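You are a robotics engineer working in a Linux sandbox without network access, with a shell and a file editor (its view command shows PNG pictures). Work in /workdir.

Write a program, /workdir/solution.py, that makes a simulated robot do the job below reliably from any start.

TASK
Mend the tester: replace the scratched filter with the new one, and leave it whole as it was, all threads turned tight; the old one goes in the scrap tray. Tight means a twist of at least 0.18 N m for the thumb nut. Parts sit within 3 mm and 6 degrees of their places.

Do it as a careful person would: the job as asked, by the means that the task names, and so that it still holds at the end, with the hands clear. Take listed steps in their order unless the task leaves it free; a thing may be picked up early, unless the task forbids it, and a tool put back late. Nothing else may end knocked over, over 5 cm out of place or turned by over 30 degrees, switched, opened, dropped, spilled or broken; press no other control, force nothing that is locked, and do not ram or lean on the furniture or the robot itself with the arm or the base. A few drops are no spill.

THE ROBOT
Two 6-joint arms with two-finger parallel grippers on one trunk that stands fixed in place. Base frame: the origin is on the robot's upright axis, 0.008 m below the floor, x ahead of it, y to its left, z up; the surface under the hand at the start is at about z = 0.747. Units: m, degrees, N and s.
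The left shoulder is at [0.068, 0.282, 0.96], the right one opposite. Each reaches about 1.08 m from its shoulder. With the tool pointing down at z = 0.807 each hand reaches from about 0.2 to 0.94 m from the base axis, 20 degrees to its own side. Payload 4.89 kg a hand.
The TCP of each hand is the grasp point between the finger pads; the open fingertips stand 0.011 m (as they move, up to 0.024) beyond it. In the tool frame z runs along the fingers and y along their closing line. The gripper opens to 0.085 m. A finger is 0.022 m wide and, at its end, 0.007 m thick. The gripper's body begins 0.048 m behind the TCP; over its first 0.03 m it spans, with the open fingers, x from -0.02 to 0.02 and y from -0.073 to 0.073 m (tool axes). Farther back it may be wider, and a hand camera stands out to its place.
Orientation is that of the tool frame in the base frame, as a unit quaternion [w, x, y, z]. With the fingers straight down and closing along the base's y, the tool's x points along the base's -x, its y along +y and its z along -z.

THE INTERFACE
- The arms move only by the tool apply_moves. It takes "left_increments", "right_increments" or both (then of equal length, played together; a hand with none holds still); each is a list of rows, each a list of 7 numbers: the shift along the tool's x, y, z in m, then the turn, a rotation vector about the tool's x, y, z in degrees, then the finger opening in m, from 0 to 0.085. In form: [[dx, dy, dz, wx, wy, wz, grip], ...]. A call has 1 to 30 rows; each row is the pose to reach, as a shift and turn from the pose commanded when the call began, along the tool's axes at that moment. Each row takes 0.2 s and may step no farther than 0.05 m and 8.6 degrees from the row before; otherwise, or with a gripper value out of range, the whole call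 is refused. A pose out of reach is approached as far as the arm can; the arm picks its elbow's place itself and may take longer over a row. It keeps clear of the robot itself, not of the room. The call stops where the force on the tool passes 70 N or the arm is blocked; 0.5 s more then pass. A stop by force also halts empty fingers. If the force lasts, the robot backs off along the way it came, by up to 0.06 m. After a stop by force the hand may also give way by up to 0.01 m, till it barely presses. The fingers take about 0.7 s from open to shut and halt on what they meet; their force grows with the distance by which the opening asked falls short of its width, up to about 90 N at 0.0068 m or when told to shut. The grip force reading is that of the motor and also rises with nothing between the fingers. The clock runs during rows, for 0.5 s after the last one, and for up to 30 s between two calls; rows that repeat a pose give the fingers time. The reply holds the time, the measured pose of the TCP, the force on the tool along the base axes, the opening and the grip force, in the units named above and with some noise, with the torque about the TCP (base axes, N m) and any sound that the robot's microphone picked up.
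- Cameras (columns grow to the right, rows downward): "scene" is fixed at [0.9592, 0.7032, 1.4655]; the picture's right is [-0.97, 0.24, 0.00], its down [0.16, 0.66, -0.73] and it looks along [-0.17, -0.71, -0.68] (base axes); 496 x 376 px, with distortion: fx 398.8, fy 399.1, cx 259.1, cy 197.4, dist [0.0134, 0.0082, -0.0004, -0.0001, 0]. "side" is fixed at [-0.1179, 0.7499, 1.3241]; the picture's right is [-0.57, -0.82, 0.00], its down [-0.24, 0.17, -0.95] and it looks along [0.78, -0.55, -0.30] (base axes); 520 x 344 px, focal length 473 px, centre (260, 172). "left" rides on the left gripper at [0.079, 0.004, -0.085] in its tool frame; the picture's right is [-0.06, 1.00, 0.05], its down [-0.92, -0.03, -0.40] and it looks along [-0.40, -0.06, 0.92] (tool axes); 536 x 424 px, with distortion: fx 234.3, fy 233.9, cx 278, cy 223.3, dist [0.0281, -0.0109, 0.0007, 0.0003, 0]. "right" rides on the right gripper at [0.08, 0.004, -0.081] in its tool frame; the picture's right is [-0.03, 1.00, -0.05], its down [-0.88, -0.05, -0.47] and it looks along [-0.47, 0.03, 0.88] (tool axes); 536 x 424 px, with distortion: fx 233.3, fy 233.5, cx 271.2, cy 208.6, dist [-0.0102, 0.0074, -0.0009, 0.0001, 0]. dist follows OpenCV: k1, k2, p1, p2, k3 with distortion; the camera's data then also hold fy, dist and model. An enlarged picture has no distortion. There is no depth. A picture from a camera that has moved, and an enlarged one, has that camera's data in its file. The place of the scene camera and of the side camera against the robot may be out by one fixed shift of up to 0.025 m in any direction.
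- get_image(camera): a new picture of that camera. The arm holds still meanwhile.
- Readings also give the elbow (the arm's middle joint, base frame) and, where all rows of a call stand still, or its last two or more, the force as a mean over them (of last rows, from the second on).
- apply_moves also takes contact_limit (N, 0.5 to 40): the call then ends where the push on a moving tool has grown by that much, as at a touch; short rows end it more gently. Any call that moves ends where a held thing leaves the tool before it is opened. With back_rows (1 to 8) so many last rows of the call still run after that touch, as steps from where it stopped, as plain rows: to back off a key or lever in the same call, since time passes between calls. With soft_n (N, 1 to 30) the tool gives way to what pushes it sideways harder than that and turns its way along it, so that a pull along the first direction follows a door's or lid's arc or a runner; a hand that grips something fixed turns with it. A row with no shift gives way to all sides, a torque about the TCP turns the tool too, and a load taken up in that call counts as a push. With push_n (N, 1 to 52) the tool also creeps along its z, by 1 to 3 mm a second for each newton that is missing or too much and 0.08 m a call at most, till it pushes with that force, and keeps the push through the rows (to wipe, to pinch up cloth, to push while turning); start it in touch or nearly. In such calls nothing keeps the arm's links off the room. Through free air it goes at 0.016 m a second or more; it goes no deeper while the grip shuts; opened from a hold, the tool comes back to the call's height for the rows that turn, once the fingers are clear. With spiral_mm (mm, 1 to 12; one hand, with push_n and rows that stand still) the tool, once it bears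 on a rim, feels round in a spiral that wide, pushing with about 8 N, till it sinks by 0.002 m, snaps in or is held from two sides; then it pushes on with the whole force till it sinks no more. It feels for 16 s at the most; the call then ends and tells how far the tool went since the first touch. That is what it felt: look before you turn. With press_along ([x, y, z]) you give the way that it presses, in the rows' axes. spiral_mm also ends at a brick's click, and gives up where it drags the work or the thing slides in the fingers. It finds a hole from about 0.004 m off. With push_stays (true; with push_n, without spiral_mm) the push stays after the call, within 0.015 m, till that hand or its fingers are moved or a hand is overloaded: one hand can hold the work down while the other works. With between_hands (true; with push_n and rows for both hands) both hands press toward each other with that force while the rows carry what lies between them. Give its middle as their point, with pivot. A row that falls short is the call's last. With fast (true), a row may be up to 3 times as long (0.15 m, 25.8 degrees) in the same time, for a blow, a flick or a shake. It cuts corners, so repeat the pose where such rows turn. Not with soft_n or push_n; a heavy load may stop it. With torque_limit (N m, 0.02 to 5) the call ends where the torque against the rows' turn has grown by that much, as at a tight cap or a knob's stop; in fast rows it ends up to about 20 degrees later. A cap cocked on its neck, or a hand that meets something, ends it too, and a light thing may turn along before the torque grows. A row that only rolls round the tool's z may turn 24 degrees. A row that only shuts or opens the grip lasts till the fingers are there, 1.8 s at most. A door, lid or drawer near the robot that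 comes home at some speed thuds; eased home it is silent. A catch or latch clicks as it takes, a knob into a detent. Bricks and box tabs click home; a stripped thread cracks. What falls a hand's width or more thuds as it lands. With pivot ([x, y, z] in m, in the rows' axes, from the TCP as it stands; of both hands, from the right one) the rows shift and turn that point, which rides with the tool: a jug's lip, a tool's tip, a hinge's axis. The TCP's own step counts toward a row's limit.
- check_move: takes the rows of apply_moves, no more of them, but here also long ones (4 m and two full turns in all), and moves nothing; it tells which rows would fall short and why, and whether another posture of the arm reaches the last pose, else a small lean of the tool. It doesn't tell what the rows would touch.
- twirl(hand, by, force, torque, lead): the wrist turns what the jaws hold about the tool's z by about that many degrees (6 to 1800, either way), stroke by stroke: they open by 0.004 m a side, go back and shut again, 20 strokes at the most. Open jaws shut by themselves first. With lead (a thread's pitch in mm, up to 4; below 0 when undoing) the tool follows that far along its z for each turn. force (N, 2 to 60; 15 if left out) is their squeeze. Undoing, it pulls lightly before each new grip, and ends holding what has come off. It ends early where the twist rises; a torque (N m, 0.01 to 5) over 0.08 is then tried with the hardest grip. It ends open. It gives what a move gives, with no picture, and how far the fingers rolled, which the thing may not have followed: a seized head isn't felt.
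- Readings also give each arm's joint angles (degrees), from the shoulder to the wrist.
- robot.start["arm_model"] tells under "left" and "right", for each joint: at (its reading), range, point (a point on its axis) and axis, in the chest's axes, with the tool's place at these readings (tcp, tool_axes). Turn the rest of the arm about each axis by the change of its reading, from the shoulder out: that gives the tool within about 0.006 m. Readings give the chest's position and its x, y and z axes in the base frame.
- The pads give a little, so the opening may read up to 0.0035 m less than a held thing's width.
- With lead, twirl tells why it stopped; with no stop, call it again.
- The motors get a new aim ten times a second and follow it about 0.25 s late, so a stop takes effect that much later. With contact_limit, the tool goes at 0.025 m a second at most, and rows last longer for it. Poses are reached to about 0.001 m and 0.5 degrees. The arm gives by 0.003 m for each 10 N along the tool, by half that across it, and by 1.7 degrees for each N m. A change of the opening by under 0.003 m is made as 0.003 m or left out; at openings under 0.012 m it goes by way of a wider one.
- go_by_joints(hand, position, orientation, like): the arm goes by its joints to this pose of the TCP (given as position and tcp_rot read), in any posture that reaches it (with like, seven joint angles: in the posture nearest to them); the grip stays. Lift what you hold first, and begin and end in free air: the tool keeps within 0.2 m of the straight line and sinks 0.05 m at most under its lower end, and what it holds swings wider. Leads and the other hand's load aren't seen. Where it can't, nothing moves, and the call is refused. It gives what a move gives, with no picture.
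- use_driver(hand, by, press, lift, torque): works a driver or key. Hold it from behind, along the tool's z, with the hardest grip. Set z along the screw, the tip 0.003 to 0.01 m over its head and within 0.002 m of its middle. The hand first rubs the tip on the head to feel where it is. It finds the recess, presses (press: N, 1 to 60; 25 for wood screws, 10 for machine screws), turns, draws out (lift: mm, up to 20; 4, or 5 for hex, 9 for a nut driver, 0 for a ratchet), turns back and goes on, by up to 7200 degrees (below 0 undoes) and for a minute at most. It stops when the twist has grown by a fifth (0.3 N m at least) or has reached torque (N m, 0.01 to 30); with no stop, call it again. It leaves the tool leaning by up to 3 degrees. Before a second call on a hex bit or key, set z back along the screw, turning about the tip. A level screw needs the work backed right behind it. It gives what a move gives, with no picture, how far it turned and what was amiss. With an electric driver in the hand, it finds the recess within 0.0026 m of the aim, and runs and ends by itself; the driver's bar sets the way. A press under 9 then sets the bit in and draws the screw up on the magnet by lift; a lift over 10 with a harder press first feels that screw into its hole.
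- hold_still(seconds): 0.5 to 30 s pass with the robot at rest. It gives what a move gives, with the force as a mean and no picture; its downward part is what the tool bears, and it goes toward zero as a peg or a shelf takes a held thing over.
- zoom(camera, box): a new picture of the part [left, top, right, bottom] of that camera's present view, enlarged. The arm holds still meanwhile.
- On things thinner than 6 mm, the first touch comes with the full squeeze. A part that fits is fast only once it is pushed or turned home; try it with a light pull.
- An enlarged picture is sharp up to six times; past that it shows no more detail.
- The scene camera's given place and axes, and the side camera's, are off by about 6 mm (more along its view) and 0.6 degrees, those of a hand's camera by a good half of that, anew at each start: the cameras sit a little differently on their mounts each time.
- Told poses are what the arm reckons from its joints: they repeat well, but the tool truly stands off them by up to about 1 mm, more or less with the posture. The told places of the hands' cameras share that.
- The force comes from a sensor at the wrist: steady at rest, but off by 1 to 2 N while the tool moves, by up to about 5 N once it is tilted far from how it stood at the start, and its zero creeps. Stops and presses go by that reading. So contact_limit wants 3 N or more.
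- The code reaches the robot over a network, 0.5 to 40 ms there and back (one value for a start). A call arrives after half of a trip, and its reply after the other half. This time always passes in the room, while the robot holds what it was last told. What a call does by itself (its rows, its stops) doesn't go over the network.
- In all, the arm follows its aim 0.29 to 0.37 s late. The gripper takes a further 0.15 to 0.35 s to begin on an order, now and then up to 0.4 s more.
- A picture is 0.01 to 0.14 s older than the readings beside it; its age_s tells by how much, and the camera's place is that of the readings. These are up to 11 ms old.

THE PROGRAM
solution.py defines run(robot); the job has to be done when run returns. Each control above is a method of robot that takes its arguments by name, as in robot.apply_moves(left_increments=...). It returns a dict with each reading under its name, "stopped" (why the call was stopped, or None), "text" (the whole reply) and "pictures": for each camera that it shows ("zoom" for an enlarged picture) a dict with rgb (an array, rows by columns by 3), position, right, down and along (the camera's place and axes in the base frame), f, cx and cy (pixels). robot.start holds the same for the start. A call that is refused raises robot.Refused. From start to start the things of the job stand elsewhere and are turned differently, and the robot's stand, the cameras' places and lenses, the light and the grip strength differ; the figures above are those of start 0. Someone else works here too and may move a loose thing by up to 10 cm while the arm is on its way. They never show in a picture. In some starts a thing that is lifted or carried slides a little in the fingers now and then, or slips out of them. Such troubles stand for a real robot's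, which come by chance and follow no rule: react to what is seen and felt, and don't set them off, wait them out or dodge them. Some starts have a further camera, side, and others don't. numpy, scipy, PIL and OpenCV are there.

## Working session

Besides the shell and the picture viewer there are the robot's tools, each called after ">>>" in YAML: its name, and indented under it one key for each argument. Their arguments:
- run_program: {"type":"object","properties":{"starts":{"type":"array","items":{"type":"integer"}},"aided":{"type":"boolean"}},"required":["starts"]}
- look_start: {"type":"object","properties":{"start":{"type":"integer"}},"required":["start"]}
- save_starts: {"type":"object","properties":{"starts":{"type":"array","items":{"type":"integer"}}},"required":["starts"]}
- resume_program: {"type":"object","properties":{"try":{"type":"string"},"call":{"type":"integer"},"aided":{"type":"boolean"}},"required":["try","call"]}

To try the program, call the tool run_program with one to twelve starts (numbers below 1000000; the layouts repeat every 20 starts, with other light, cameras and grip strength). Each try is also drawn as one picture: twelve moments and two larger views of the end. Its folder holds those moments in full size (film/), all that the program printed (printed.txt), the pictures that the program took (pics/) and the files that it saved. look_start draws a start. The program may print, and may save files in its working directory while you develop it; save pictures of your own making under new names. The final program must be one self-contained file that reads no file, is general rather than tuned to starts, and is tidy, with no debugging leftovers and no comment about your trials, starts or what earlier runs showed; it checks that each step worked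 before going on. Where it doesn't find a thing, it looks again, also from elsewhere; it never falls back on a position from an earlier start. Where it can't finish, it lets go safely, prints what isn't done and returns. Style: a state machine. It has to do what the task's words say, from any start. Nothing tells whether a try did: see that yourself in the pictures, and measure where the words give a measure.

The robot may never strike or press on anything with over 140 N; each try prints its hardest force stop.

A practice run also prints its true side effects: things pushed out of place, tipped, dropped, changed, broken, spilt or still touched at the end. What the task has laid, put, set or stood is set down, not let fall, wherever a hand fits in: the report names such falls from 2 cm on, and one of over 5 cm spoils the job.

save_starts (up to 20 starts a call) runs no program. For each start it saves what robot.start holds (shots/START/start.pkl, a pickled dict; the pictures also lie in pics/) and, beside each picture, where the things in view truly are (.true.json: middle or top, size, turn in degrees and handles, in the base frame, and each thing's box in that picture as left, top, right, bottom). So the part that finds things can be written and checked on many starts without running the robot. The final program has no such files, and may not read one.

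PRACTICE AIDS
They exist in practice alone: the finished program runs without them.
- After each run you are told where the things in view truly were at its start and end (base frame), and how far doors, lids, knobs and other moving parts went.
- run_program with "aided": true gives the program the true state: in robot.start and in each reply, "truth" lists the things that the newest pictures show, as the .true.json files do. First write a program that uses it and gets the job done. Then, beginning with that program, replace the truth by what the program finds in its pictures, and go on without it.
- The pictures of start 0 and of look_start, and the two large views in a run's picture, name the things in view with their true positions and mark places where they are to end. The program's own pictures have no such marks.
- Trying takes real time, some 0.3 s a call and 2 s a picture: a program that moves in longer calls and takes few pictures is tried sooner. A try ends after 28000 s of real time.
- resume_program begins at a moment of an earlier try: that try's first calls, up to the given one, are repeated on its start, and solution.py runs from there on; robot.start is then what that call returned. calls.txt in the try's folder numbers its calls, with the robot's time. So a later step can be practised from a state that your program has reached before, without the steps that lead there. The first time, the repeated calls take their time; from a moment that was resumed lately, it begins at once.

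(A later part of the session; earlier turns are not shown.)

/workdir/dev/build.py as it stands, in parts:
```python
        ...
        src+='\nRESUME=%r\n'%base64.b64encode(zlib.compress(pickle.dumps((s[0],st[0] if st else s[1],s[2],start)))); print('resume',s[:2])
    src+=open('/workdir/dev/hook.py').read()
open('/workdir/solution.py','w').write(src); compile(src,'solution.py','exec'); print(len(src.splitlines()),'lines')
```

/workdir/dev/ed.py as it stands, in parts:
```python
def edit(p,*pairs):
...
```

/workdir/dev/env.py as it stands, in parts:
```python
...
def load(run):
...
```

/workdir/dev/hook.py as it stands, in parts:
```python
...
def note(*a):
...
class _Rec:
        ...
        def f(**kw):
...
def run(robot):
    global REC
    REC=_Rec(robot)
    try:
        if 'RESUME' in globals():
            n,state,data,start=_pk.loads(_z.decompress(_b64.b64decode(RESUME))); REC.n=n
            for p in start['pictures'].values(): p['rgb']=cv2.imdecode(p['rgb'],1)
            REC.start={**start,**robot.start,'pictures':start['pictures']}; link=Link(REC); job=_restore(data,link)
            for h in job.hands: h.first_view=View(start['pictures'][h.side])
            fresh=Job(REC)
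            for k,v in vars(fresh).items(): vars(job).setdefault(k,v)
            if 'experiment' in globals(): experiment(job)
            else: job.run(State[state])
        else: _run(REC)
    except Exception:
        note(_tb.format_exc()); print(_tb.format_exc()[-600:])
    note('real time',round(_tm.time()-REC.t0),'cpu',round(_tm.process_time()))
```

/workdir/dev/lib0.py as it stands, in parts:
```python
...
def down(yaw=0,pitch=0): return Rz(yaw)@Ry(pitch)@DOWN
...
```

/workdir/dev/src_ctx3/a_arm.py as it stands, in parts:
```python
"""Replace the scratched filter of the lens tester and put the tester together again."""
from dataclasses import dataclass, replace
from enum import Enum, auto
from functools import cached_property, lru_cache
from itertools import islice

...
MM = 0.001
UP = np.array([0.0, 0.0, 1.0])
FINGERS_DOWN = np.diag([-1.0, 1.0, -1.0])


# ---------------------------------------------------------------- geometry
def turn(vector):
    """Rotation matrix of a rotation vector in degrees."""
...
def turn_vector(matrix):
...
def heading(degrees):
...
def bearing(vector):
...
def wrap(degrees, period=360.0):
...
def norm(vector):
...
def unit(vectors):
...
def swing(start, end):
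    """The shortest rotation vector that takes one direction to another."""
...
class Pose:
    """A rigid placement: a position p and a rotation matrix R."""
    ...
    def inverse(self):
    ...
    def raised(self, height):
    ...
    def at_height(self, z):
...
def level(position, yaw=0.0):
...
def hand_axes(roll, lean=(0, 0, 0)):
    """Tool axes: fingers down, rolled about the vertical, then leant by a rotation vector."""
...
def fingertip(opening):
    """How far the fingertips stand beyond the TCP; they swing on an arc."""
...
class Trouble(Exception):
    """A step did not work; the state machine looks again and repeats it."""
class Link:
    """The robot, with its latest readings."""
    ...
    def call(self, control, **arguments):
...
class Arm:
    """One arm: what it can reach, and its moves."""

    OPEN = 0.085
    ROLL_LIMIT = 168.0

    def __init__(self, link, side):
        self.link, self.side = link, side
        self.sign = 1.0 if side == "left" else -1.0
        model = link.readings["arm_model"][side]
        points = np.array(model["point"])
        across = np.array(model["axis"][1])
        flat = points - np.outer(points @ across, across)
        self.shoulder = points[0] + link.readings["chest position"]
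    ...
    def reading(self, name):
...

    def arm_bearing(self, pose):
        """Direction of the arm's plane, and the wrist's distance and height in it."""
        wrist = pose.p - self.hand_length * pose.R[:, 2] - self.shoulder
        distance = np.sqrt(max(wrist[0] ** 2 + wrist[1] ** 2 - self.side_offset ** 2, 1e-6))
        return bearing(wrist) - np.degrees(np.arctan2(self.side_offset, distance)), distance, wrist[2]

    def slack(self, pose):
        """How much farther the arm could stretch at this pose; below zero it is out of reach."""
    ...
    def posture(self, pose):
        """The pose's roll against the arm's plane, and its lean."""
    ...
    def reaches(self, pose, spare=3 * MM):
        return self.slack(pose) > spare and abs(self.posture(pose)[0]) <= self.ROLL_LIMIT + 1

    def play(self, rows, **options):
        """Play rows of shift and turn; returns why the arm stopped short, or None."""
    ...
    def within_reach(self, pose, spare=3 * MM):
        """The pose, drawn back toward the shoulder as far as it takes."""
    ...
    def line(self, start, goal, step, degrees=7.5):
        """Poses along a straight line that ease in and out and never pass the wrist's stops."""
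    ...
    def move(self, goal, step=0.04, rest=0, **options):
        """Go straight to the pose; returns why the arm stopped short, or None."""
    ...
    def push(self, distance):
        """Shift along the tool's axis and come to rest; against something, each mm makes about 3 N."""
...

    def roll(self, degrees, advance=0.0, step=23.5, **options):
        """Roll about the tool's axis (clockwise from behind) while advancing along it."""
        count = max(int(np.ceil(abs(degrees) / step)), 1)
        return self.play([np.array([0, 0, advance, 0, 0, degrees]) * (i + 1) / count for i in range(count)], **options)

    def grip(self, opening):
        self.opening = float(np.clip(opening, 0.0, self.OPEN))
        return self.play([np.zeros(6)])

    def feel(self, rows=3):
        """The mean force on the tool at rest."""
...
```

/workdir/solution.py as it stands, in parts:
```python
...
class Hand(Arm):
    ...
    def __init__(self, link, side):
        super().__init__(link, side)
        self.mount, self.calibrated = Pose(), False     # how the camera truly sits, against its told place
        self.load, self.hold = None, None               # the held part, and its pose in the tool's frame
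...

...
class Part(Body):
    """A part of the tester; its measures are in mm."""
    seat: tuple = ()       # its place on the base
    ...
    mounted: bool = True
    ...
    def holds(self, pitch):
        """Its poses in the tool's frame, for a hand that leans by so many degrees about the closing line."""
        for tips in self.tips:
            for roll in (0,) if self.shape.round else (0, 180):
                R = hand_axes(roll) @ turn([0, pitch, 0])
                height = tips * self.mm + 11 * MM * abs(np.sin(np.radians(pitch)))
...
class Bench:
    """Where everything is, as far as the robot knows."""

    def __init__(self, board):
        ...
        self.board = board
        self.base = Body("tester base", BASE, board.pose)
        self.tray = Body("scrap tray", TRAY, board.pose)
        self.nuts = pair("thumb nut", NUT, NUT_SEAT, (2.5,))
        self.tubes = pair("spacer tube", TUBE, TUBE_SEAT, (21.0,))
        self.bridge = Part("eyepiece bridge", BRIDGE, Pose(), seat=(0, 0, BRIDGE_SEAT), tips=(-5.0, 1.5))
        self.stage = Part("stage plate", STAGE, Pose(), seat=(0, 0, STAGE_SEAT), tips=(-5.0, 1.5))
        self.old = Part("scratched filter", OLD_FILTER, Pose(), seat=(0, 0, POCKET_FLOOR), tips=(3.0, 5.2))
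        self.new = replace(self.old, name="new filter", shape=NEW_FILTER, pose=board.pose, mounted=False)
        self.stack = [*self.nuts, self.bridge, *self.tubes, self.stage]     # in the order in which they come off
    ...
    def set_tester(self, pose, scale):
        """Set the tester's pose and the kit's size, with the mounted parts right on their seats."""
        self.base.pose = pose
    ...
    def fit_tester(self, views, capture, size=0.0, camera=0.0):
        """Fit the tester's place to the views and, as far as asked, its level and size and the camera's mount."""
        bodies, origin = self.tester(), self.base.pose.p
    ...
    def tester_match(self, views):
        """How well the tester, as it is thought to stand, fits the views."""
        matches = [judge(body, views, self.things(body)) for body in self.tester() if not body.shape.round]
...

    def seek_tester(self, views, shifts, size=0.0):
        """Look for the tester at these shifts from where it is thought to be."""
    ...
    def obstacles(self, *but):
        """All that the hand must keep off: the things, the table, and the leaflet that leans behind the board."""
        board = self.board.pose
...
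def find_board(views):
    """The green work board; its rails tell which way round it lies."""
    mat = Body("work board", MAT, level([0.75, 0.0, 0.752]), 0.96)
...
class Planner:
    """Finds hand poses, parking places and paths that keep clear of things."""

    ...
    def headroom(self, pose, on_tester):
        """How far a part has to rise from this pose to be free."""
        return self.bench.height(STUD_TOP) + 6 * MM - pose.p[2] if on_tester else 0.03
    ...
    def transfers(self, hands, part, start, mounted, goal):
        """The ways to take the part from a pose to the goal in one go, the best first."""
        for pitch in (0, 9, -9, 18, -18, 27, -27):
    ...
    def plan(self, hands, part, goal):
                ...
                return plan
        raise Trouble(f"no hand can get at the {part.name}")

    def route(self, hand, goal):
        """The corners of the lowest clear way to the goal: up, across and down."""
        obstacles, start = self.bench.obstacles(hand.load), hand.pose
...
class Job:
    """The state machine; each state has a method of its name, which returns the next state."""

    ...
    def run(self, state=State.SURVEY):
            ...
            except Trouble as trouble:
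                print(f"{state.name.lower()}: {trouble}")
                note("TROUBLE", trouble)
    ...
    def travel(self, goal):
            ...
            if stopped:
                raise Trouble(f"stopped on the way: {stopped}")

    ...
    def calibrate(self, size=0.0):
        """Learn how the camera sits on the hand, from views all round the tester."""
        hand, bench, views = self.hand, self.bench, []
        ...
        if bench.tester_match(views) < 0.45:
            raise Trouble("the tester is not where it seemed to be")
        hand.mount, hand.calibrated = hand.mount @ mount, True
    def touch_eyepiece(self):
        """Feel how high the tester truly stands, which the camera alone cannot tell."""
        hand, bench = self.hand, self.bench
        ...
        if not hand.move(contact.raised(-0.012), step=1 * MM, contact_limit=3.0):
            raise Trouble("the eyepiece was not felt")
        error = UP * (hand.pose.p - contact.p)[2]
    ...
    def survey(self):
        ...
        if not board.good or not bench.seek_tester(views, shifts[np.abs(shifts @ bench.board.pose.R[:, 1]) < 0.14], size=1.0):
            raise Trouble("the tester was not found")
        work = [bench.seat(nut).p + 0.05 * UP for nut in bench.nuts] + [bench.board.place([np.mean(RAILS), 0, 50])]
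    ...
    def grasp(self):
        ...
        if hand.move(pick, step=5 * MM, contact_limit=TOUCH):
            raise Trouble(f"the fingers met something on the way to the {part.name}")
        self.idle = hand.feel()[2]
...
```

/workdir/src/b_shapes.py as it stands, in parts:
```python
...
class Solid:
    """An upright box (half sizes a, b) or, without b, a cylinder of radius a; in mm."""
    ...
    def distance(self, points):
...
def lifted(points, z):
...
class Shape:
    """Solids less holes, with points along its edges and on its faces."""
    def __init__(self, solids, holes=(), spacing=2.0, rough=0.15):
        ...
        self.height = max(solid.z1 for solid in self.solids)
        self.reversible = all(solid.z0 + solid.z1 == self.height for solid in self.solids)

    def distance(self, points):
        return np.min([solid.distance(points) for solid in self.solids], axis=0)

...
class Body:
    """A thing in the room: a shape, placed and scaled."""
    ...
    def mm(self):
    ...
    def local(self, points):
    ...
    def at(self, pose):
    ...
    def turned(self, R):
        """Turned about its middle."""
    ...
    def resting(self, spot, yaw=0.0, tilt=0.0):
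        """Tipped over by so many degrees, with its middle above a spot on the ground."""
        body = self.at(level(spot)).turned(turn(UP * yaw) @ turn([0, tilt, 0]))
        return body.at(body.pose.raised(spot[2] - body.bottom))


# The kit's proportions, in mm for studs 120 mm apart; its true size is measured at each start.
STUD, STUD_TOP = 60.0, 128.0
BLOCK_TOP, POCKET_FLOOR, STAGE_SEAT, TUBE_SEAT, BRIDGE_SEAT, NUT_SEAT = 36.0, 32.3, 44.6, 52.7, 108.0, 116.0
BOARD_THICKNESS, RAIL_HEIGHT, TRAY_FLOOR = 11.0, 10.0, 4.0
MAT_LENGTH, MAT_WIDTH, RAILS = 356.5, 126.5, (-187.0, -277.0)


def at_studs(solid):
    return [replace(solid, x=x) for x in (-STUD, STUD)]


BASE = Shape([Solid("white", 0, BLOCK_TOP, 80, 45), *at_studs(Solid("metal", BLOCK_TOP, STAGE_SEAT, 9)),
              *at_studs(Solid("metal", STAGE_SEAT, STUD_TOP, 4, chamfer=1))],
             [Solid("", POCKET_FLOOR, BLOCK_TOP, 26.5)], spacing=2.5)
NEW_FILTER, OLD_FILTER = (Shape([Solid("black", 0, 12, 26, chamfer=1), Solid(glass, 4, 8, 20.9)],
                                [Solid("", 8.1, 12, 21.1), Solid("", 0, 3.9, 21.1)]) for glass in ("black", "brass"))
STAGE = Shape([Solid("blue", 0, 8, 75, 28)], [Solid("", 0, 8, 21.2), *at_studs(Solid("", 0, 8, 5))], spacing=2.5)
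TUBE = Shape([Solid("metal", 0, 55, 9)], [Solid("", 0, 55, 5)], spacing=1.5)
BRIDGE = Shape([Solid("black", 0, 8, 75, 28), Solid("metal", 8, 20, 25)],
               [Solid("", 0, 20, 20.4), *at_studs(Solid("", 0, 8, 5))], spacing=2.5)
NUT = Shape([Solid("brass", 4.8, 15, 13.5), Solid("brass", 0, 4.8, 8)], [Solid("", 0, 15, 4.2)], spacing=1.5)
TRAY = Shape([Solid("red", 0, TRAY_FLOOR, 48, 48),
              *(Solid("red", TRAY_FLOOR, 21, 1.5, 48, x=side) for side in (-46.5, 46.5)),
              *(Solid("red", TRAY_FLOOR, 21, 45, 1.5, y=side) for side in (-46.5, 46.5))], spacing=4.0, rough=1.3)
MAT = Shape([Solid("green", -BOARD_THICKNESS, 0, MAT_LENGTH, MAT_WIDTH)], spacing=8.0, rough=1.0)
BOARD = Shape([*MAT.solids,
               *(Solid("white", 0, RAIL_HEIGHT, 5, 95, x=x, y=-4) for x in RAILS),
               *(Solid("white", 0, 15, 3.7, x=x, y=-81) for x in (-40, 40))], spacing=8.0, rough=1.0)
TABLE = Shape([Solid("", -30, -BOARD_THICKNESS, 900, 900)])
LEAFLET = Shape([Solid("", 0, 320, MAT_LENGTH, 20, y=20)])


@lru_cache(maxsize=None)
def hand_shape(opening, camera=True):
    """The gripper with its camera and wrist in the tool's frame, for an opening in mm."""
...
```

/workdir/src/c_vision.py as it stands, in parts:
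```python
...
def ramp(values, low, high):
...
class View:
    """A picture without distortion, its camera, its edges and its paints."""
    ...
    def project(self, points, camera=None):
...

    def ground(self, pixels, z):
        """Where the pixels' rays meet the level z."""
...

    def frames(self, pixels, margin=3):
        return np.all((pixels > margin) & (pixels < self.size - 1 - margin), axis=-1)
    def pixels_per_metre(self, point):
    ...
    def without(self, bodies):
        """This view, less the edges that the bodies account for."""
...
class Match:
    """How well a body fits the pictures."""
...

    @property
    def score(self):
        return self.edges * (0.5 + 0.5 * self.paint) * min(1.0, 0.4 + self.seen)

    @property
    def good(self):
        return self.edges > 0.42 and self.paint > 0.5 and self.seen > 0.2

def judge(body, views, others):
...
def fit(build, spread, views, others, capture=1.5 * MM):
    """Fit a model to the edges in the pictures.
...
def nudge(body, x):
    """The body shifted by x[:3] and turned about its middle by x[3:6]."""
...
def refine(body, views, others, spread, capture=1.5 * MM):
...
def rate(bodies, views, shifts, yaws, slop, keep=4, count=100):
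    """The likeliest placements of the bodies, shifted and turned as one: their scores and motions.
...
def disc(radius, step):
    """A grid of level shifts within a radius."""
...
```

```bash
cd /workdir && cat > src/d_hand.py <<'E'


# ---------------------------------------------------------------- the hands

GAP = 4 * MM                                    # between an open finger and the part
LIGHT, FIRM, HARD = 4 * MM, 5.5 * MM, 9 * MM    # by which the opening asked falls short of the part's width
TOUCH = 3.0                                     # N


class Hand(Arm):
    """An arm with its camera and the part that it holds."""

    def __init__(self, link, side):
        super().__init__(link, side)
        self.mount, self.calibrated = Pose(), False     # how the camera truly sits, against its told place
        self.load, self.hold = None, None               # the held part, and its pose in the tool's frame
        self.unloaded = 0.0                             # the upward force that the sensor reads with nothing held
        self.first_view = self.view(link.readings["pictures"][side])
        self.bracket = self.pose.inverse() @ self.first_view.told
        self.home = Pose([0.40, self.sign * 0.39, 1.08], FINGERS_DOWN)

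    def view(self, picture):
        return View(picture, self.mount, [Body("hand", hand_shape(round(self.width / MM), False), self.pose, skin=-2)])

    def look(self, *bodies):
        """A new picture: the part of the view that frames the bodies or, without any, the whole view."""
        if self.load:
            self.load.pose = self.pose @ self.hold
        if bodies:
            size, points = self.first_view.size, np.vstack([body.hull for body in bodies])
            pixels = np.clip(self.first_view.project(points, self.pose @ self.bracket @ self.mount), 0, size)
            low, high = pixels.min(0) - 14, pixels.max(0) + 14
            share = max(((high - low) / size).max(), 0.2)
            if share < 0.85:
                corner = np.clip((low + high - size * share) / 2, 0, size * (1 - share))
                box = [int(edge) for edge in np.r_[corner, corner + size * share]]
                return self.view(self.link.call("zoom", camera=self.side, box=box)["pictures"]["zoom"])
        return self.view(self.link.call("get_image", camera=self.side)["pictures"][self.side])

    def bodies(self, pose):
        """The hand and its load as they would stand at this pose."""
        hand = Body("hand", hand_shape(round(self.width / MM)), pose)
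        return [hand, self.load.at(pose @ self.hold)] if self.load else [hand]

    def above(self, pose, z):
        """The pose, shifted so that the lowest point of the hand and its load lies at the level z."""
        return pose.raised(z - min(body.bottom for body in self.bodies(pose)))

    def grips(self, part):
        return -3 * MM < self.width - part.width < 2 * MM

    def clasp(self, part, squeeze):
        self.grip(part.width - squeeze)
        if not self.grips(part):
            raise Trouble(f"the {part.name} is not between the fingers")

    def unclasp(self, part):
        self.grip(part.width + 2 * GAP)

    def regrip(self, degrees, squeeze):
        """Open, roll round the load, and take it again."""
        self.unclasp(self.load)
        self.roll(degrees)
        self.clasp(self.load, squeeze)

    def burden(self):
        """How hard the load pulls the hand down."""
        return self.unloaded - self.feel()[2]

    def held_back(self):
        """Whether the load stays fast under a light pull."""
        self.push(-1.8 * MM)
        fast = self.burden() > 2.0
        if fast:
            self.push(1.8 * MM)
        return fast

    def lower(self, goal, step=1 * MM):
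        """Feel the way to the pose; returns whether something was touched."""
        stopped = self.move(goal, step, contact_limit=TOUCH if step < 2 * MM else 1.6 * TOUCH)
        if self.load and not self.grips(self.load):
            raise Trouble(f"the {self.load.name} slipped out")
        return bool(stopped)

    def load_has_slid(self):
        """Look whether the load has slid along the pads or turned on them; if so, take on the new hold."""
        part, tool = self.load, self.pose
        expected = part.at(tool @ self.hold)
        views = [self.look(expected, part.at(expected.pose.moved(8 * MM * tool.R[:, 2])))]

        def fitted(x, z, pitch):
            def build(more):
                slide = more + [x * MM, 0, z * MM, 0, pitch, 0]
                return [nudge(expected, np.r_[tool.R @ slide[:3], tool.R @ slide[3:]])], Pose()

            spread = [1 * MM, 0.2 * MM, 2 * MM, 0, 2, 0]
            return judge(build(fit(build, spread, views, [], 1.2 * MM))[0][0], views, [])

        match = fitted(0, 0, 0)
        if match.edges < 0.7:
            rivals = [fitted(*slide) for slide in product((-3, 0, 3), (-3, 0, 3, 6, 9), (-7, 0, 7))]
            rival = max(rivals, key=lambda rival: rival.edges - 10 * norm(rival.body.middle - expected.middle))
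            match = rival if rival.edges > match.edges + 0.15 else match
        shift, angle = match.body.offset(expected)
        note("hold", part.name, ((match.body.middle - expected.middle) @ tool.R * 1e3).round(1), round(angle, 1), round(match.edges, 2))
        slid = match.edges > 0.5 and (shift > 2.5 * MM or angle > 2.0)
        if slid:
            self.hold = tool.inverse() @ match.body.pose
        return slid
E
cat > src/e_bench.py <<'E'


# ---------------------------------------------------------------- the bench

@dataclass(eq=False)
class Part(Body):
    """A part of the tester; its measures are in mm."""
    seat: tuple = ()       # its place on the base
    tips: tuple = ()       # heights over its foot at which the fingertips may take it, the best first
    mounted: bool = True

    @property
    def width(self):
        solid = self.shape.solids[0]
        return 2 * (solid.b or solid.a) * self.mm

    def holds(self, pitch):
        """Its poses in the tool's frame, for a hand that leans by so many degrees about the closing line.

        At a steep pitch the fingertips stay off the ground both when the part stands and when it lies.
        """
        steep, (cos, sin, _) = abs(pitch) > 30, heading(pitch)
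        for tips, roll in product(sorted(self.tips) if steep else self.tips, (0,) if self.shape.round else (0, 180)):
            R = hand_axes(roll) @ turn([0, pitch, 0])
            height = tips * self.mm + FINGER_HALF_WIDTH * abs(sin)
            tip = UP * (height if cos > 0 else self.shape.height * self.mm - height)
            if steep and self.shape.round:
                tip += unit(R[:, 2] * [1, 1, 0]) * (self.width / 2 - 2 * MM - FINGER_HALF_WIDTH * abs(cos))
            yield Pose(tip - R[:, 2] * fingertip(self.width), R).inverse()


class Bench:
    """Where everything is, as far as the robot knows."""

    def __init__(self, board):
        def pair(name, shape, z, tips):
            return [Part(name, shape, Pose(), seat=(x, 0, z), tips=tips) for x in (-STUD, STUD)]

        self.board = board
        self.base = Body("tester base", BASE, board.pose)
        self.tray = Body("scrap tray", TRAY, board.pose)
        self.nuts = pair("thumb nut", NUT, NUT_SEAT, (4.0, 1.8))
        self.tubes = pair("spacer tube", TUBE, TUBE_SEAT, (21.0,))
        self.bridge = Part("eyepiece bridge", BRIDGE, Pose(), seat=(0, 0, BRIDGE_SEAT), tips=(-5.0, 1.5, 3.5))
        self.stage = Part("stage plate", STAGE, Pose(), seat=(0, 0, STAGE_SEAT), tips=(-5.0, 1.5, 3.5))
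        self.old = Part("scratched filter", OLD_FILTER, Pose(), seat=(0, 0, POCKET_FLOOR), tips=(4.6, 7.0))
        self.new = Part("new filter", NEW_FILTER, board.pose, seat=self.old.seat, tips=(6.0, 7.0), mounted=False)
        self.stack = [*self.nuts, self.bridge, *self.tubes, self.stage]     # in the order in which they come off
        self.parts = [*self.stack, self.old, self.new]
        self.lost = [self.new, self.tray]
        self.sure = []     # things just seen from all round, which a single picture cannot put in doubt
        self.set_tester(board.pose, board.scale)

    @property
    def floor(self):
        return self.base.pose.p[2]

    @property
    def stud_top(self):
        return self.floor + STUD_TOP * self.base.mm

    @property
    def table(self):
        return replace(self.board, name="table", shape=TABLE)

    @property
    def away(self):
        """The direction across the board, away from the robot."""
        across = self.board.pose.R[:, 1]
        return across * np.sign(across @ self.board.pose.p)

    def tester(self):
        return [self.base] + [part for part in self.parts if part.mounted]

    def loose(self):
        return [thing for thing in [self.tray, *self.parts] if thing not in self.tester() + self.lost]

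    def things(self, *but):
        return [thing for thing in self.tester() + self.loose() if thing not in but]

    def obstacles(self, *but):
        """All that the hand must keep off: the things, the table, and the leaflet that leans behind the board."""
        foot = self.board.place(-UP * BOARD_THICKNESS) + self.away * (MAT_WIDTH + 8) * self.board.mm
        leaflet = Body("leaflet", LEAFLET, level(foot, bearing(self.away) - 90) @ Pose(R=turn([-30, 0, 0])))
        return [*self.things(*but), self.board, self.table, leaflet]

    def seat(self, part):
        return self.base.pose @ Pose(np.array(part.seat) * self.base.mm)

    def in_tray(self, part):
        return part is not self.tray and np.abs(self.tray.local(part.middle)).max() < 24

    def lose(self, thing):
        if thing in self.parts:
            thing.mounted = False
        if thing not in self.lost:
            self.lost.append(thing)

    # -------------------------------------------- the tester as a whole

    def set_tester(self, pose, scale):
        """Set the tester's pose and the kit's size, with the mounted parts right on their seats."""
        self.base.pose = pose
        for thing in [self.base, *self.parts]:
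            thing.scale = scale
        for part in self.tester()[1:]:
            part.pose = self.seat(part)

    def fit_tester(self, views, capture, size=0.0, camera=0.0):
        """Fit the tester's place to the views and, as far as asked, its level and size and the camera's mount."""
        bodies, origin = self.tester(), self.base.pose.p

        def build(x):
            R, growth = turn(UP * x[3]), 1 + x[4]
            return ([replace(body, pose=Pose(origin + x[:3] + R @ (body.pose.p - origin) * growth, R @ body.pose.R),
                             scale=body.scale * growth) for body in bodies], Pose(x[5:8], turn(x[8:])))

        spread = np.r_[2 * capture, 2 * capture, size * 6 * MM, 3.0, size * 0.03, camera * np.repeat([4 * MM, 0.4], 3)]
        moved, mount = build(fit(build, spread, views, self.things(*bodies), capture))
        for body, fitted in zip(bodies, moved):
            body.pose, body.scale = fitted.pose, fitted.scale
        return mount

    def tester_match(self, views):
        """How well the tester, as it is thought to stand, fits the views."""
        matches = [judge(body, views, self.things(body)) for body in self.tester() if not body.shape.round]
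        return sum(match.edges * match.seen for match in matches) / max(sum(match.seen for match in matches), 0.2)

    def seek_tester(self, views, radius, size=0.0):
        """Look for the tester on the board, within a radius of where it is thought to be."""
        start, scale, found = self.base.pose, self.base.scale, []
        shifts = disc(radius, 7 * MM)
        shifts = shifts[np.abs((start.p + shifts - self.board.pose.p) @ self.away) < 0.14]
        for _, motion in rate(self.tester(), views, shifts, np.arange(-90, 90, 5), 5 * MM):
            self.set_tester(motion @ start, scale)
            self.fit_tester(views, 6 * MM, size)
            found.append((self.tester_match(views), self.base.pose, self.base.scale))
        score, pose, scale = max(found + [(0.3, start, scale)], key=lambda entry: entry[0])
        note("seek_tester", [(round(f[0], 2), f[1].p.round(3)) for f in found])
        self.set_tester(pose, scale)
        return score > 0.3

    # -------------------------------------------- single things

    def settle(self, thing, views, capture):
        """The best fit of a thing near where it is thought to be, as far as its seat or the ground lets it move."""
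        others = [other for other in self.things() if other.pose is not thing.pose]
        if thing not in self.tester():
            spin = 0 if thing.shape.round and thing.pose.tilt < 1 else 5.0
            return refine(thing, views, others, [2 * capture, 2 * capture, 0, 0, 0, spin], capture)
        if thing.shape is not NUT:
            return refine(thing, views, others, [0.4 * MM, 0.4 * MM, 0, 0, 0, 0 if thing.shape.round else 0.5])
        starts = [thing.at(self.seat(thing).raised(height * MM)) for height in (0, 3, 6, 9)]
        return max((refine(start, views, others, [0.2 * MM, 0.2 * MM, 3 * MM, 0, 0, 0]) for start in starts),
                   key=lambda match: match.edges)

    def seek(self, thing, views, centre, radius):
        """Look for a lost thing that stands upright on the mat, within a radius."""
        others, matches = self.things(), []
        body = thing.at(level([*centre[:2], self.floor], thing.pose.yaw))
        for _, motion in rate([body], views, disc(radius, 1.3 * thing.shape.slop), thing.shape.yaws, thing.shape.slop, 6):
            match = self.settle(body.at(motion @ body.pose), views, 1.5 * thing.shape.slop)
            on_mat = self.board.distance(match.body.pose.p) < 1 * MM
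            note("seek", thing.name, match.body.pose.p.round(3), round(match.edges, 2), round(match.paint, 2), round(match.seen, 2)) if match.edges > 0.3 else 0
            if match.good and on_mat and min(other.distance(match.body.middle) for other in others) > 6 * MM:
                matches.append(match)
        if matches:
            thing.pose = max(matches, key=lambda match: match.score).body.pose
            self.lost.remove(thing)

    def track(self, view, but):
        """Check the loose things that the view should show; those that have gone are lost."""
        for thing in self.loose():
            if thing is but or thing in self.sure or self.in_tray(thing) or view.pixels_per_metre(thing.middle) < 600:
                continue
            match = self.settle(thing, [view], 2 * MM)
            note("track", thing.name, ((match.body.pose.p - thing.pose.p) * 1e3).round(1), round(match.edges, 2), round(match.paint, 2), round(match.seen, 2))
            fewest = 0.12 if thing.shape is TUBE else 0.3 if match.paint > 0.4 else 0.55
            if match.seen > 0.6 and match.edges < fewest:
                self.lose(thing)
            elif match.seen > 0.5 and match.good and view.pixels_per_metre(thing.middle) > 1100:
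                thing.pose = match.body.pose

    def grounds(self, thing, spots):
        """The spots, each at every level at which the thing could lie there."""
        spots = spots[(spots - self.board.pose.p) @ self.away < (MAT_WIDTH + 10) * self.board.mm]
        bodies, found = [self.table, self.board, *self.things()], []
        for body in bodies:
            for solid in body.shape.solids:
                if body.pose.tilt < 10 and (solid.b or solid.a) > 4:
                    over = solid.beside(body.local(spots)) < thing.shape.solids[0].a
                    found.append(lifted(spots[over, :2], body.place([solid.x, solid.y, solid.z1])[2]))
        found = np.vstack(found)
        return found[np.all([body.distance(found + 4 * MM * UP) > 0 for body in bodies], axis=0)]

    def guesses(self, thing, views, centre, radius):
        """Where and how a lost thing may lie within a radius, fitted to the views; the best first."""
        shape, tile, rated = thing.shape, 0.09, []
        views = [view.without([self.board, *self.things()]) for view in views]
        stances = [(0, 0)] + [(0, 180)] * (shape in (NUT, BRIDGE))
        stances += [(yaw, 90) for yaw in {TUBE: range(0, 180, 10), NUT: range(0, 360, 20)}.get(shape, ())]
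        for spot in disc(radius, tile) + [*centre[:2], self.floor]:
            shifts = self.grounds(thing, spot + disc(min(0.72 * tile, radius), 1.3 * shape.slop)) - spot
            for body in (thing.resting(spot, *stance) for stance in stances if len(shifts)):
                rated += [(score, body.at(motion @ body.pose))
                          for score, motion in rate([body], views, shifts, shape.yaws, shape.slop, 2, 48)]
        picked = [thing]
        for _, body in sorted(rated, key=lambda entry: -entry[0]):
            if len(picked) < 20 and sum(norm(body.middle - other.middle) < 0.02 for other in picked) < 5:
                picked.append(body)
        spread = np.repeat([3 * shape.slop, 8.0], 3)
        matches = [refine(body, views, self.things(), spread, 1.5 * shape.slop) for body in picked]
        for match in matches:     # a thing at rest neither floats nor sinks in
            match.edges *= ramp(abs(gaps(match.body, self.obstacles()).min()), 10 * MM, 2.5 * MM)
        return sorted(matches, key=lambda match: -match.score)


def find_board(views):
    """The green work board; its rails tell which way round it lies."""
    mat = Body("work board", MAT, level([0.75, 0.0, 0.752]), 0.96)
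    matches = []
    for _, motion in rate([mat], views, disc(0.45, 0.02), np.arange(-180, 0, 4), 0.014, keep=2):
        for flip in (0, 180):
            def build(x, pose=motion @ mat.pose @ level((0, 0, 0), flip)):
                return [Body(mat.name, BOARD, level(pose.p + x[:3], pose.yaw + x[3]), mat.scale + x[4])], Pose()

            board = build(fit(build, [0.02, 0.02, 6 * MM, 3.0, 0.03], views, [], 0.016))[0][0]
            matches.append(judge(board, views, []))
    note("boards", [(m.body.pose.p.round(3), round(m.body.pose.yaw), round(m.edges, 2), round(m.paint, 2)) for m in matches])
    return max(matches, key=lambda match: match.score, default=Match(mat))
E
cat > src/f_plan.py <<'E'


# ---------------------------------------------------------------- planning

class Goal(Enum):
    BENCH = "taken off and set aside"
    SIDE = "laid on its side"
    TRAY = "put in the scrap tray"
    SEAT = "fitted"


@dataclass
class Plan:
    """One transfer: the hand, its hold on the part, its poses to pick it up and to let it go, and where the part goes."""
    hand: Hand
    hold: Pose
    pick: Pose
    place: Pose
    goal: Goal
    target: Pose


class Planner:
    """Finds hand poses, parking places and paths that keep clear of things."""

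    def __init__(self, bench):
        self.bench = bench
        self.failed = []     # hand poses that did not work, and that others are preferred to

    def headroom(self, pose, on_tester):
        """How far a part has to rise from this pose to be free."""
        return self.bench.stud_top + 6 * MM - pose.p[2] if on_tester else 0.03

    def stance(self, hand, part, pose, hold, on_tester):
        """The roomiest hand pose that holds the part at this pose, or None."""
        obstacles, options = self.bench.obstacles(part), []
        for twin in part.at(pose).twins():
            tool = twin @ hold.inverse()
            if hand.reaches(tool) and hand.reaches(tool.raised(self.headroom(pose, on_tester)), spare=0.0):
                failures = sum(norm(tool.p - bad.p) < 0.01 and norm(turn_vector(tool.R.T @ bad.R)) < 25 for bad in self.failed)
                options.append((0.15 * (hand.posture(tool)[0] / 180) ** 2 + 0.5 * failures, tool))
        best, least = None, np.inf
        for cost, tool in options:
            opened, shut = (Body("hand", hand_shape(round(width / MM)), tool) for width in (part.width + 2 * GAP, part.width))
            room = gaps(opened, obstacles)
            cost += (ramp(room, 0.02, 0.0) ** 2).sum()
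            if cost < least and room.min() > 0 and gaps(shut, obstacles).min() > 0:
                best, least = tool, cost
        return best

    def rail_places(self):
        board = self.bench.board
        return [board.pose @ level(np.array([np.mean(RAILS) - out, side - 4, RAIL_HEIGHT]) * board.mm, flip)
                for out in (0, 18) for side in (-50, 50) for flip in (0, 180)]

    def is_free(self, part, pose):
        return (gaps(part.at(pose), self.bench.things(part)).min() > 0.012
                and all(norm((pose.p - bad.p)[:2]) > 0.03 for bad in self.failed))

    def parking(self, part):
        """Places for a part, the best first: plates on the rails, else on the mat, else before the board."""
        bench, board = self.bench, self.bench.board
        if not part.shape.round:
            yield from self.rail_places()
        others = [*bench.things(part), replace(board, shape=Shape(BOARD.solids[1:])),
                  *(bench.stage.at(pose) for pose in self.rail_places()[::2])]
        half = np.abs(part.shape.hull[:, :2]).max(0) + 8
        rows = [(y, 0.0) for y in np.linspace(-1, 1, 15) * (MAT_WIDTH - half[1])]
        rows.append((-bench.away @ board.pose.R[:, 1] * (MAT_WIDTH + half[1] + 25), -BOARD_THICKNESS))
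        spots = board.place([(x, y, z) for x in np.linspace(-1, 1, 45) * (MAT_LENGTH - half[0] - 40) for y, z in rows])
        outline = lifted(part.shape.solids[0].outline(20.0)[0], 6) * part.mm @ board.pose.R.T
        room = np.min([other.distance(spots[:, None] + outline).min(1) for other in others], axis=0)
        cost = (np.linalg.norm(spots - bench.base.pose.p, axis=1) + 0.5 * spots[:, 0] + 5 * np.maximum(0.05 - room, 0)
                + 0.2 * (spots[:, 2] < board.pose.p[2] - 5 * MM) + np.where(room > 0.02, 0, np.inf))
        while cost.min() < np.inf:
            spot = spots[np.argmin(cost)]
            cost[np.linalg.norm(spots - spot, axis=1) < 0.03] = np.inf
            yield from (level(spot, board.pose.yaw + flip) for flip in ((0,) if part.shape.round else (0, 180)))

    def targets(self, part, goal):
        tray = self.bench.tray
        if goal is Goal.SEAT:
            return [self.bench.seat(part)]
        if goal is Goal.TRAY:
            return [tray.pose.raised(TRAY_FLOOR * tray.mm)]
        places = (pose for pose in self.parking(part) if self.is_free(part, pose))
        if goal is Goal.SIDE:
            return (part.resting(pose.p, yaw, 90).pose for pose in places for yaw in (0, 45, -45, 90, -90))
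        return places

    def transfers(self, hands, part, start, mounted, goal):
        """The ways to take the part from a pose to the goal in one go, the best first."""
        if start.tilt > 30:
            middle = 135 if goal is Goal.SIDE else start.tilt / 2
            pitches = [sense * (middle + more) for more in (0, 9, -9) for sense in (1, -1)]
        else:
            pitches = [0] if part.shape is NUT and (mounted or goal is Goal.SEAT) else [0, 9, -9, 18, -18, 27, -27]
        for pitch, hand in product(pitches, hands):
            for hold in part.holds(pitch):
                pick = self.stance(hand, part, start, hold, mounted)
                for target in self.targets(part, goal) if pick else ():
                    place = self.stance(hand, part, target, hold, goal is Goal.SEAT)
                    if place:
                        yield Plan(hand, hold, pick, place, goal, target)

    def plan(self, hands, part, goal):
        """A transfer to the goal, or to a place on the bench from which to go on; each rights a part by a quarter turn."""
        if part.pose.tilt > 30:
            goal = Goal.SIDE if part.pose.tilt > 135 and part.shape.round else Goal.BENCH
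        for plan in self.transfers(hands, part, part.pose, part.mounted, goal):
            return plan
        for plan in islice(self.transfers(hands, part, part.pose, part.mounted, Goal.BENCH), 40):
            if next(self.transfers(hands, part, plan.target, False, goal), None):
                return plan
        raise Trouble(f"no hand can get at the {part.name}")

    def onward(self, plan):
        """The rest of the transfer, for the hold and the bench as they are now; at worst, the part is set aside."""
        hand, part = plan.hand, plan.hand.load
        for goal in (plan.goal, Goal.BENCH):
            kept = [plan.target] if goal is Goal.BENCH and self.is_free(part, plan.target) else []
            for target in chain(kept, self.targets(part, goal)):
                place = self.stance(hand, part, target, hand.hold, goal is Goal.SEAT)
                if place:
                    return replace(plan, place=place, goal=goal, target=target)
        raise Trouble(f"there is no place for the {part.name}")

    def route(self, hand, goal):
        """The corners of the lowest clear way to the goal: up, across and down."""
        obstacles, start = self.bench.obstacles(hand.load), hand.pose

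        def room(pose):
            return np.min([gaps(body, obstacles) for body in hand.bodies(pose)], axis=0)

        wanted = np.clip(np.minimum(room(start), room(goal)) - 1 * MM, 8 * MM, 18 * MM)
        top = self.bench.floor + 0.3
        for z in [*np.arange(min(start.p[2], goal.p[2]), top, 0.02), top]:
            one, two = (pose if pose.p[2] >= z else hand.within_reach(pose.at_height(z)) for pose in (start, goal))
            if all((room(pose) > wanted).all() for pose in hand.line(one, two, 0.02, 12.0)):
                break
        return [pose for pose in (one, two) if pose is not start and pose is not goal] + [goal]

    def vantages(self, hand, point):
        """Hand poses from which the camera sees a point from all round, none of them near the wall."""
        bench = self.bench
        above = Pose(point, FINGERS_DOWN).at_height(bench.stud_top)
        for roll, shift in ((100, (0.01, 0, 0.06)), (0, (-0.08, 0.11, 0.1)), (0, (-0.08, -0.11, 0.1)), (-100, (0.01, 0, 0.06))):
            direction = hand.arm_bearing(above)[0] + roll
            spot = level(above.p, direction)(shift)
            spot -= bench.away * max((spot - bench.board.pose.p) @ bench.away - 0.07, 0.0)
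            yield hand.within_reach(Pose(spot, hand_axes(direction)), 8 * MM)
E
cat > src/g_job.py <<'E'


# ---------------------------------------------------------------- the job

PITCH = 1.25 * MM                   # of the studs' thread
TIGHT, TIGHT_ENOUGH = 0.29, 0.23    # N m
PATIENCE = 12                       # attempts and setbacks at one step


class State(Enum):
    SURVEY = auto()
    CHOOSE = auto()
    SEARCH = auto()
    APPROACH = auto()
    GRASP = auto()
    UNSCREW = auto()
    PRY = auto()
    LIFT = auto()
    CARRY = auto()
    SET_DOWN = auto()
    INSERT = auto()
    START_THREAD = auto()
    SCREW = auto()
    TIGHTEN = auto()
    RELEASE = auto()
    VERIFY = auto()
    RECOVER = auto()
    GIVE_UP = auto()
    WITHDRAW = auto()
    END = auto()


class Job:
    """The state machine; each state has a method of its name, which returns the next state."""

    def __init__(self, robot):
        link = Link(robot)
        self.hands = [Hand(link, side) for side in ("left", "right")]     # the working one first
        self.bench = self.planner = self.plan = None
        self.steps = []           # the parts still to be moved, each with its goal
        self.delivered = False    # whether the part of the first step was let go at its goal
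        self.attempts = 0

    @property
    def hand(self):
        return self.hands[0]

    @property
    def part(self):
        return self.steps[0][0] if self.steps else None

    @property
    def goal(self):
        return self.steps[0][1]

    def run(self, state=State.SURVEY):
        while state is not State.END:
            note("STATE", state.name, self.part and self.part.name, self)
            try:
                state = getattr(self, state.name.lower())()
            except Trouble as trouble:
                print(f"{state.name.lower()}: {trouble}")
                note("TROUBLE", trouble)
                state = State.END if state in (State.GIVE_UP, State.WITHDRAW) else State.RECOVER
            self.attempts += state in (State.APPROACH, State.SEARCH, State.RECOVER)
            if self.attempts > PATIENCE:
                state, self.attempts = State.GIVE_UP, 0

    # -------------------------------------------- moving and looking

    def travel(self, goal):
        hand = self.hand
        for corner in self.planner.route(hand, goal):
            stopped = hand.move(corner, step=0.025 if hand.load else 0.035, rest=2 * (corner is goal))
            if stopped:
                raise Trouble(f"stopped on the way: {stopped}")
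        if norm(hand.pose.p - goal.p) > 5 * MM:
            raise Trouble("the arm fell short")

    def hover(self, pose, z):
        """Go over the pose, with the fingertips or the load's foot at the level z."""
        self.travel(self.hand.within_reach(self.hand.above(pose, z), 1 * MM))

    def rise(self, z):
        """Go straight up till the hand and its load are above the level z."""
        hand = self.hand
        goal = hand.above(hand.aim, z)
        if goal.p[2] > hand.aim.p[2] and hand.move(hand.within_reach(goal, 0.0), step=5 * MM, contact_limit=7.0):
            raise Trouble("the hand was stopped on its way up")

    def look_round(self, point, *bodies):
        views = []
        for pose in self.planner.vantages(self.hand, point):
            self.travel(pose)
            views.append(self.hand.look(*bodies))
        return views

    def calibrate(self, size=0.0):
        """Learn how the camera sits on the hand, from views all round the tester."""
        hand, bench = self.hand, self.bench
        views = self.look_round(bench.base.pose.p, *bench.tester())
        mount = bench.fit_tester(views, 6 * MM, size, camera=1.0)
        for view in views:
            view.camera = view.camera @ mount
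        note("calibrated", hand.side, (mount.p * 1e3).round(1), turn_vector(mount.R).round(2), bench.tester_match(views), bench.base.scale)
        if bench.tester_match(views) < 0.45:
            raise Trouble("the tester is not where it seemed to be")
        hand.mount, hand.calibrated = hand.mount @ mount, True

    def touch_eyepiece(self):
        """Feel how high the tester truly stands, which the camera alone cannot tell."""
        hand, bench = self.hand, self.bench
        direction = hand.arm_bearing(hand.pose)[0]
        rim = bench.bridge.place(UP * BRIDGE.height) - EYEPIECE_RIM * bench.bridge.mm * heading(direction)
        contact = Pose(rim + UP * fingertip(0.0), hand_axes(direction))
        hand.grip(0.0)
        self.travel(contact.raised(0.012))
        if not hand.lower(contact.raised(-0.012)):
            raise Trouble("the eyepiece was not felt")
        error = UP * (hand.pose.p - contact.p)[2]
        note("touch", error)
        bench.set_tester(bench.base.pose.moved(error), bench.base.scale)
        hand.mount = hand.mount @ Pose(error @ (hand.pose @ hand.bracket).R)
        hand.move(contact.raised(0.03))

    def check_tester(self):
        """Measure the tester's place from where the hand is; it is lost if it is not seen there."""
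        bench = self.bench
        if bench.base not in bench.sure:
            views = [self.hand.look(*bench.tester())]
            note("tester", bench.base.pose.p * 1e3, round(bench.base.pose.yaw, 2))
            bench.fit_tester(views, 2.5 * MM)
            note("tester", bench.base.pose.p * 1e3, round(bench.base.pose.yaw, 2), round(bench.tester_match(views), 2))
            if bench.tester_match(views) < 0.4:
                bench.lose(bench.base)

    def check(self, thing):
        """Measure a thing's place from where the hand is; it is lost if it is not seen there."""
        bench = self.bench
        if thing not in bench.sure and not bench.lost:
            match = bench.settle(thing, [self.hand.look(thing)], 3 * MM)
            note("check", thing.name, ((match.body.pose.p - thing.pose.p) * 1e3).round(2), round(match.edges, 2), round(match.paint, 2), round(match.seen, 2))
            if match.good:
                thing.pose = match.body.pose
            else:
                bench.lose(thing)

    def thread_left(self, look=False):
        """How far the held nut is above its seat."""
        hand, nut = self.hand, self.part
        if look:
            match = self.bench.settle(nut, [hand.look(nut)], 0.0)
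            note("nut", ((match.body.pose.p - nut.pose.p) * 1e3).round(2), round(match.edges, 2))
            if match.good:
                hand.hold = hand.pose.inverse() @ nut.pose.at_height(match.body.pose.p[2])
        note("left", round(((hand.pose @ hand.hold).p[2] - self.bench.seat(nut).p[2]) * 1e3, 2))
        return (hand.pose @ hand.hold).p[2] - self.bench.seat(nut).p[2]

    def found_on_seat(self, part):
        """Whether a part that was last known over its seat is on it."""
        bench = self.bench
        if part not in bench.parts or norm((part.pose.p - bench.seat(part).p)[:2]) > 0.01:
            return False
        part.pose, part.mounted = bench.seat(part), True
        match = bench.settle(part, self.look_round(part.middle, part, part.at(part.pose.raised(0.01))), 0.0)
        note("seat", round(match.edges, 2), round(match.paint, 2), round(match.seen, 2))
        part.pose, part.mounted = match.body.pose, match.good
        return part.mounted

    def found_near(self, thing, centre, radius):
        """Look round a place for a thing, and then closely at whatever looks like it."""
        bench, tried = self.bench, []
        area = Body("area", Shape([Solid("", 0, 60, radius / MM)]), level([*centre[:2], bench.floor]))
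        for guess in bench.guesses(thing, self.look_round(centre, area), centre, radius):
            body = guess.body
            if guess.score > 0.25 and len(tried) < 4 and all(norm(body.middle - middle) > 0.02 for middle in tried):
                tried.append(body.middle)
                views = self.look_round(body.middle, *(body.at(body.pose.moved(shift)) for shift in disc(0.025, 0.025)))
                match = bench.guesses(body, views, body.middle, 0.02)[0]
                note("guess", body.middle.round(3), round(guess.score, 2), match.body.middle.round(3), round(match.body.pose.tilt), round(match.edges, 2), round(match.paint, 2), round(match.seen, 2), REC.things(thing.name))
                if match.good and match.edges > 0.5:
                    thing.pose = match.body.plain_pose()
                    return True
        return False

    # -------------------------------------------- states

    def survey(self):
        """Find the board, the tester, the new filter and the tray, and choose the working hand."""
        board = find_board([hand.look() if self.attempts else hand.first_view for hand in self.hands]).body.pose
        views = {}
        for hand in self.hands:
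            aside = (0.17 + 0.04 * (self.attempts % 2)) * hand.sign * np.sign(board.R[1, 0]) * board.R[:, 0]
            spot = board.p + aside + [-0.05 - 0.04 * (self.attempts % 3), 0, 0.3]
            hand.opening = Arm.OPEN
            hand.move(hand.within_reach(Pose(spot, FINGERS_DOWN), 0.02), rest=2)
            views[hand] = hand.look()
        both = list(views.values())
        board = find_board(both)
        bench = self.bench = Bench(board.body)
        self.planner = Planner(bench)
        if not board.good or not bench.seek_tester(both, 0.36, size=1.0):
            raise Trouble("the tester was not found")
        work = [bench.seat(nut).p + 0.05 * UP for nut in bench.nuts] + [bench.board.place([np.mean(RAILS), 0, 50])]
        self.hands.sort(key=lambda hand: -min(hand.slack(Pose(point, FINGERS_DOWN)) for point in work))
        self.hands[1].move(self.hands[1].home)
        self.calibrate(size=1.0)
        self.touch_eyepiece()
        views[self.hand].camera = views[self.hand].told @ self.hand.mount
        board = replace(bench.board, pose=bench.board.pose.at_height(bench.floor), scale=bench.base.scale)
        bench.board = refine(board, both, bench.things(), [0.01, 0.01, 0, 0, 0, 2], 6 * MM).body
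        for thing in (bench.tray, bench.new):
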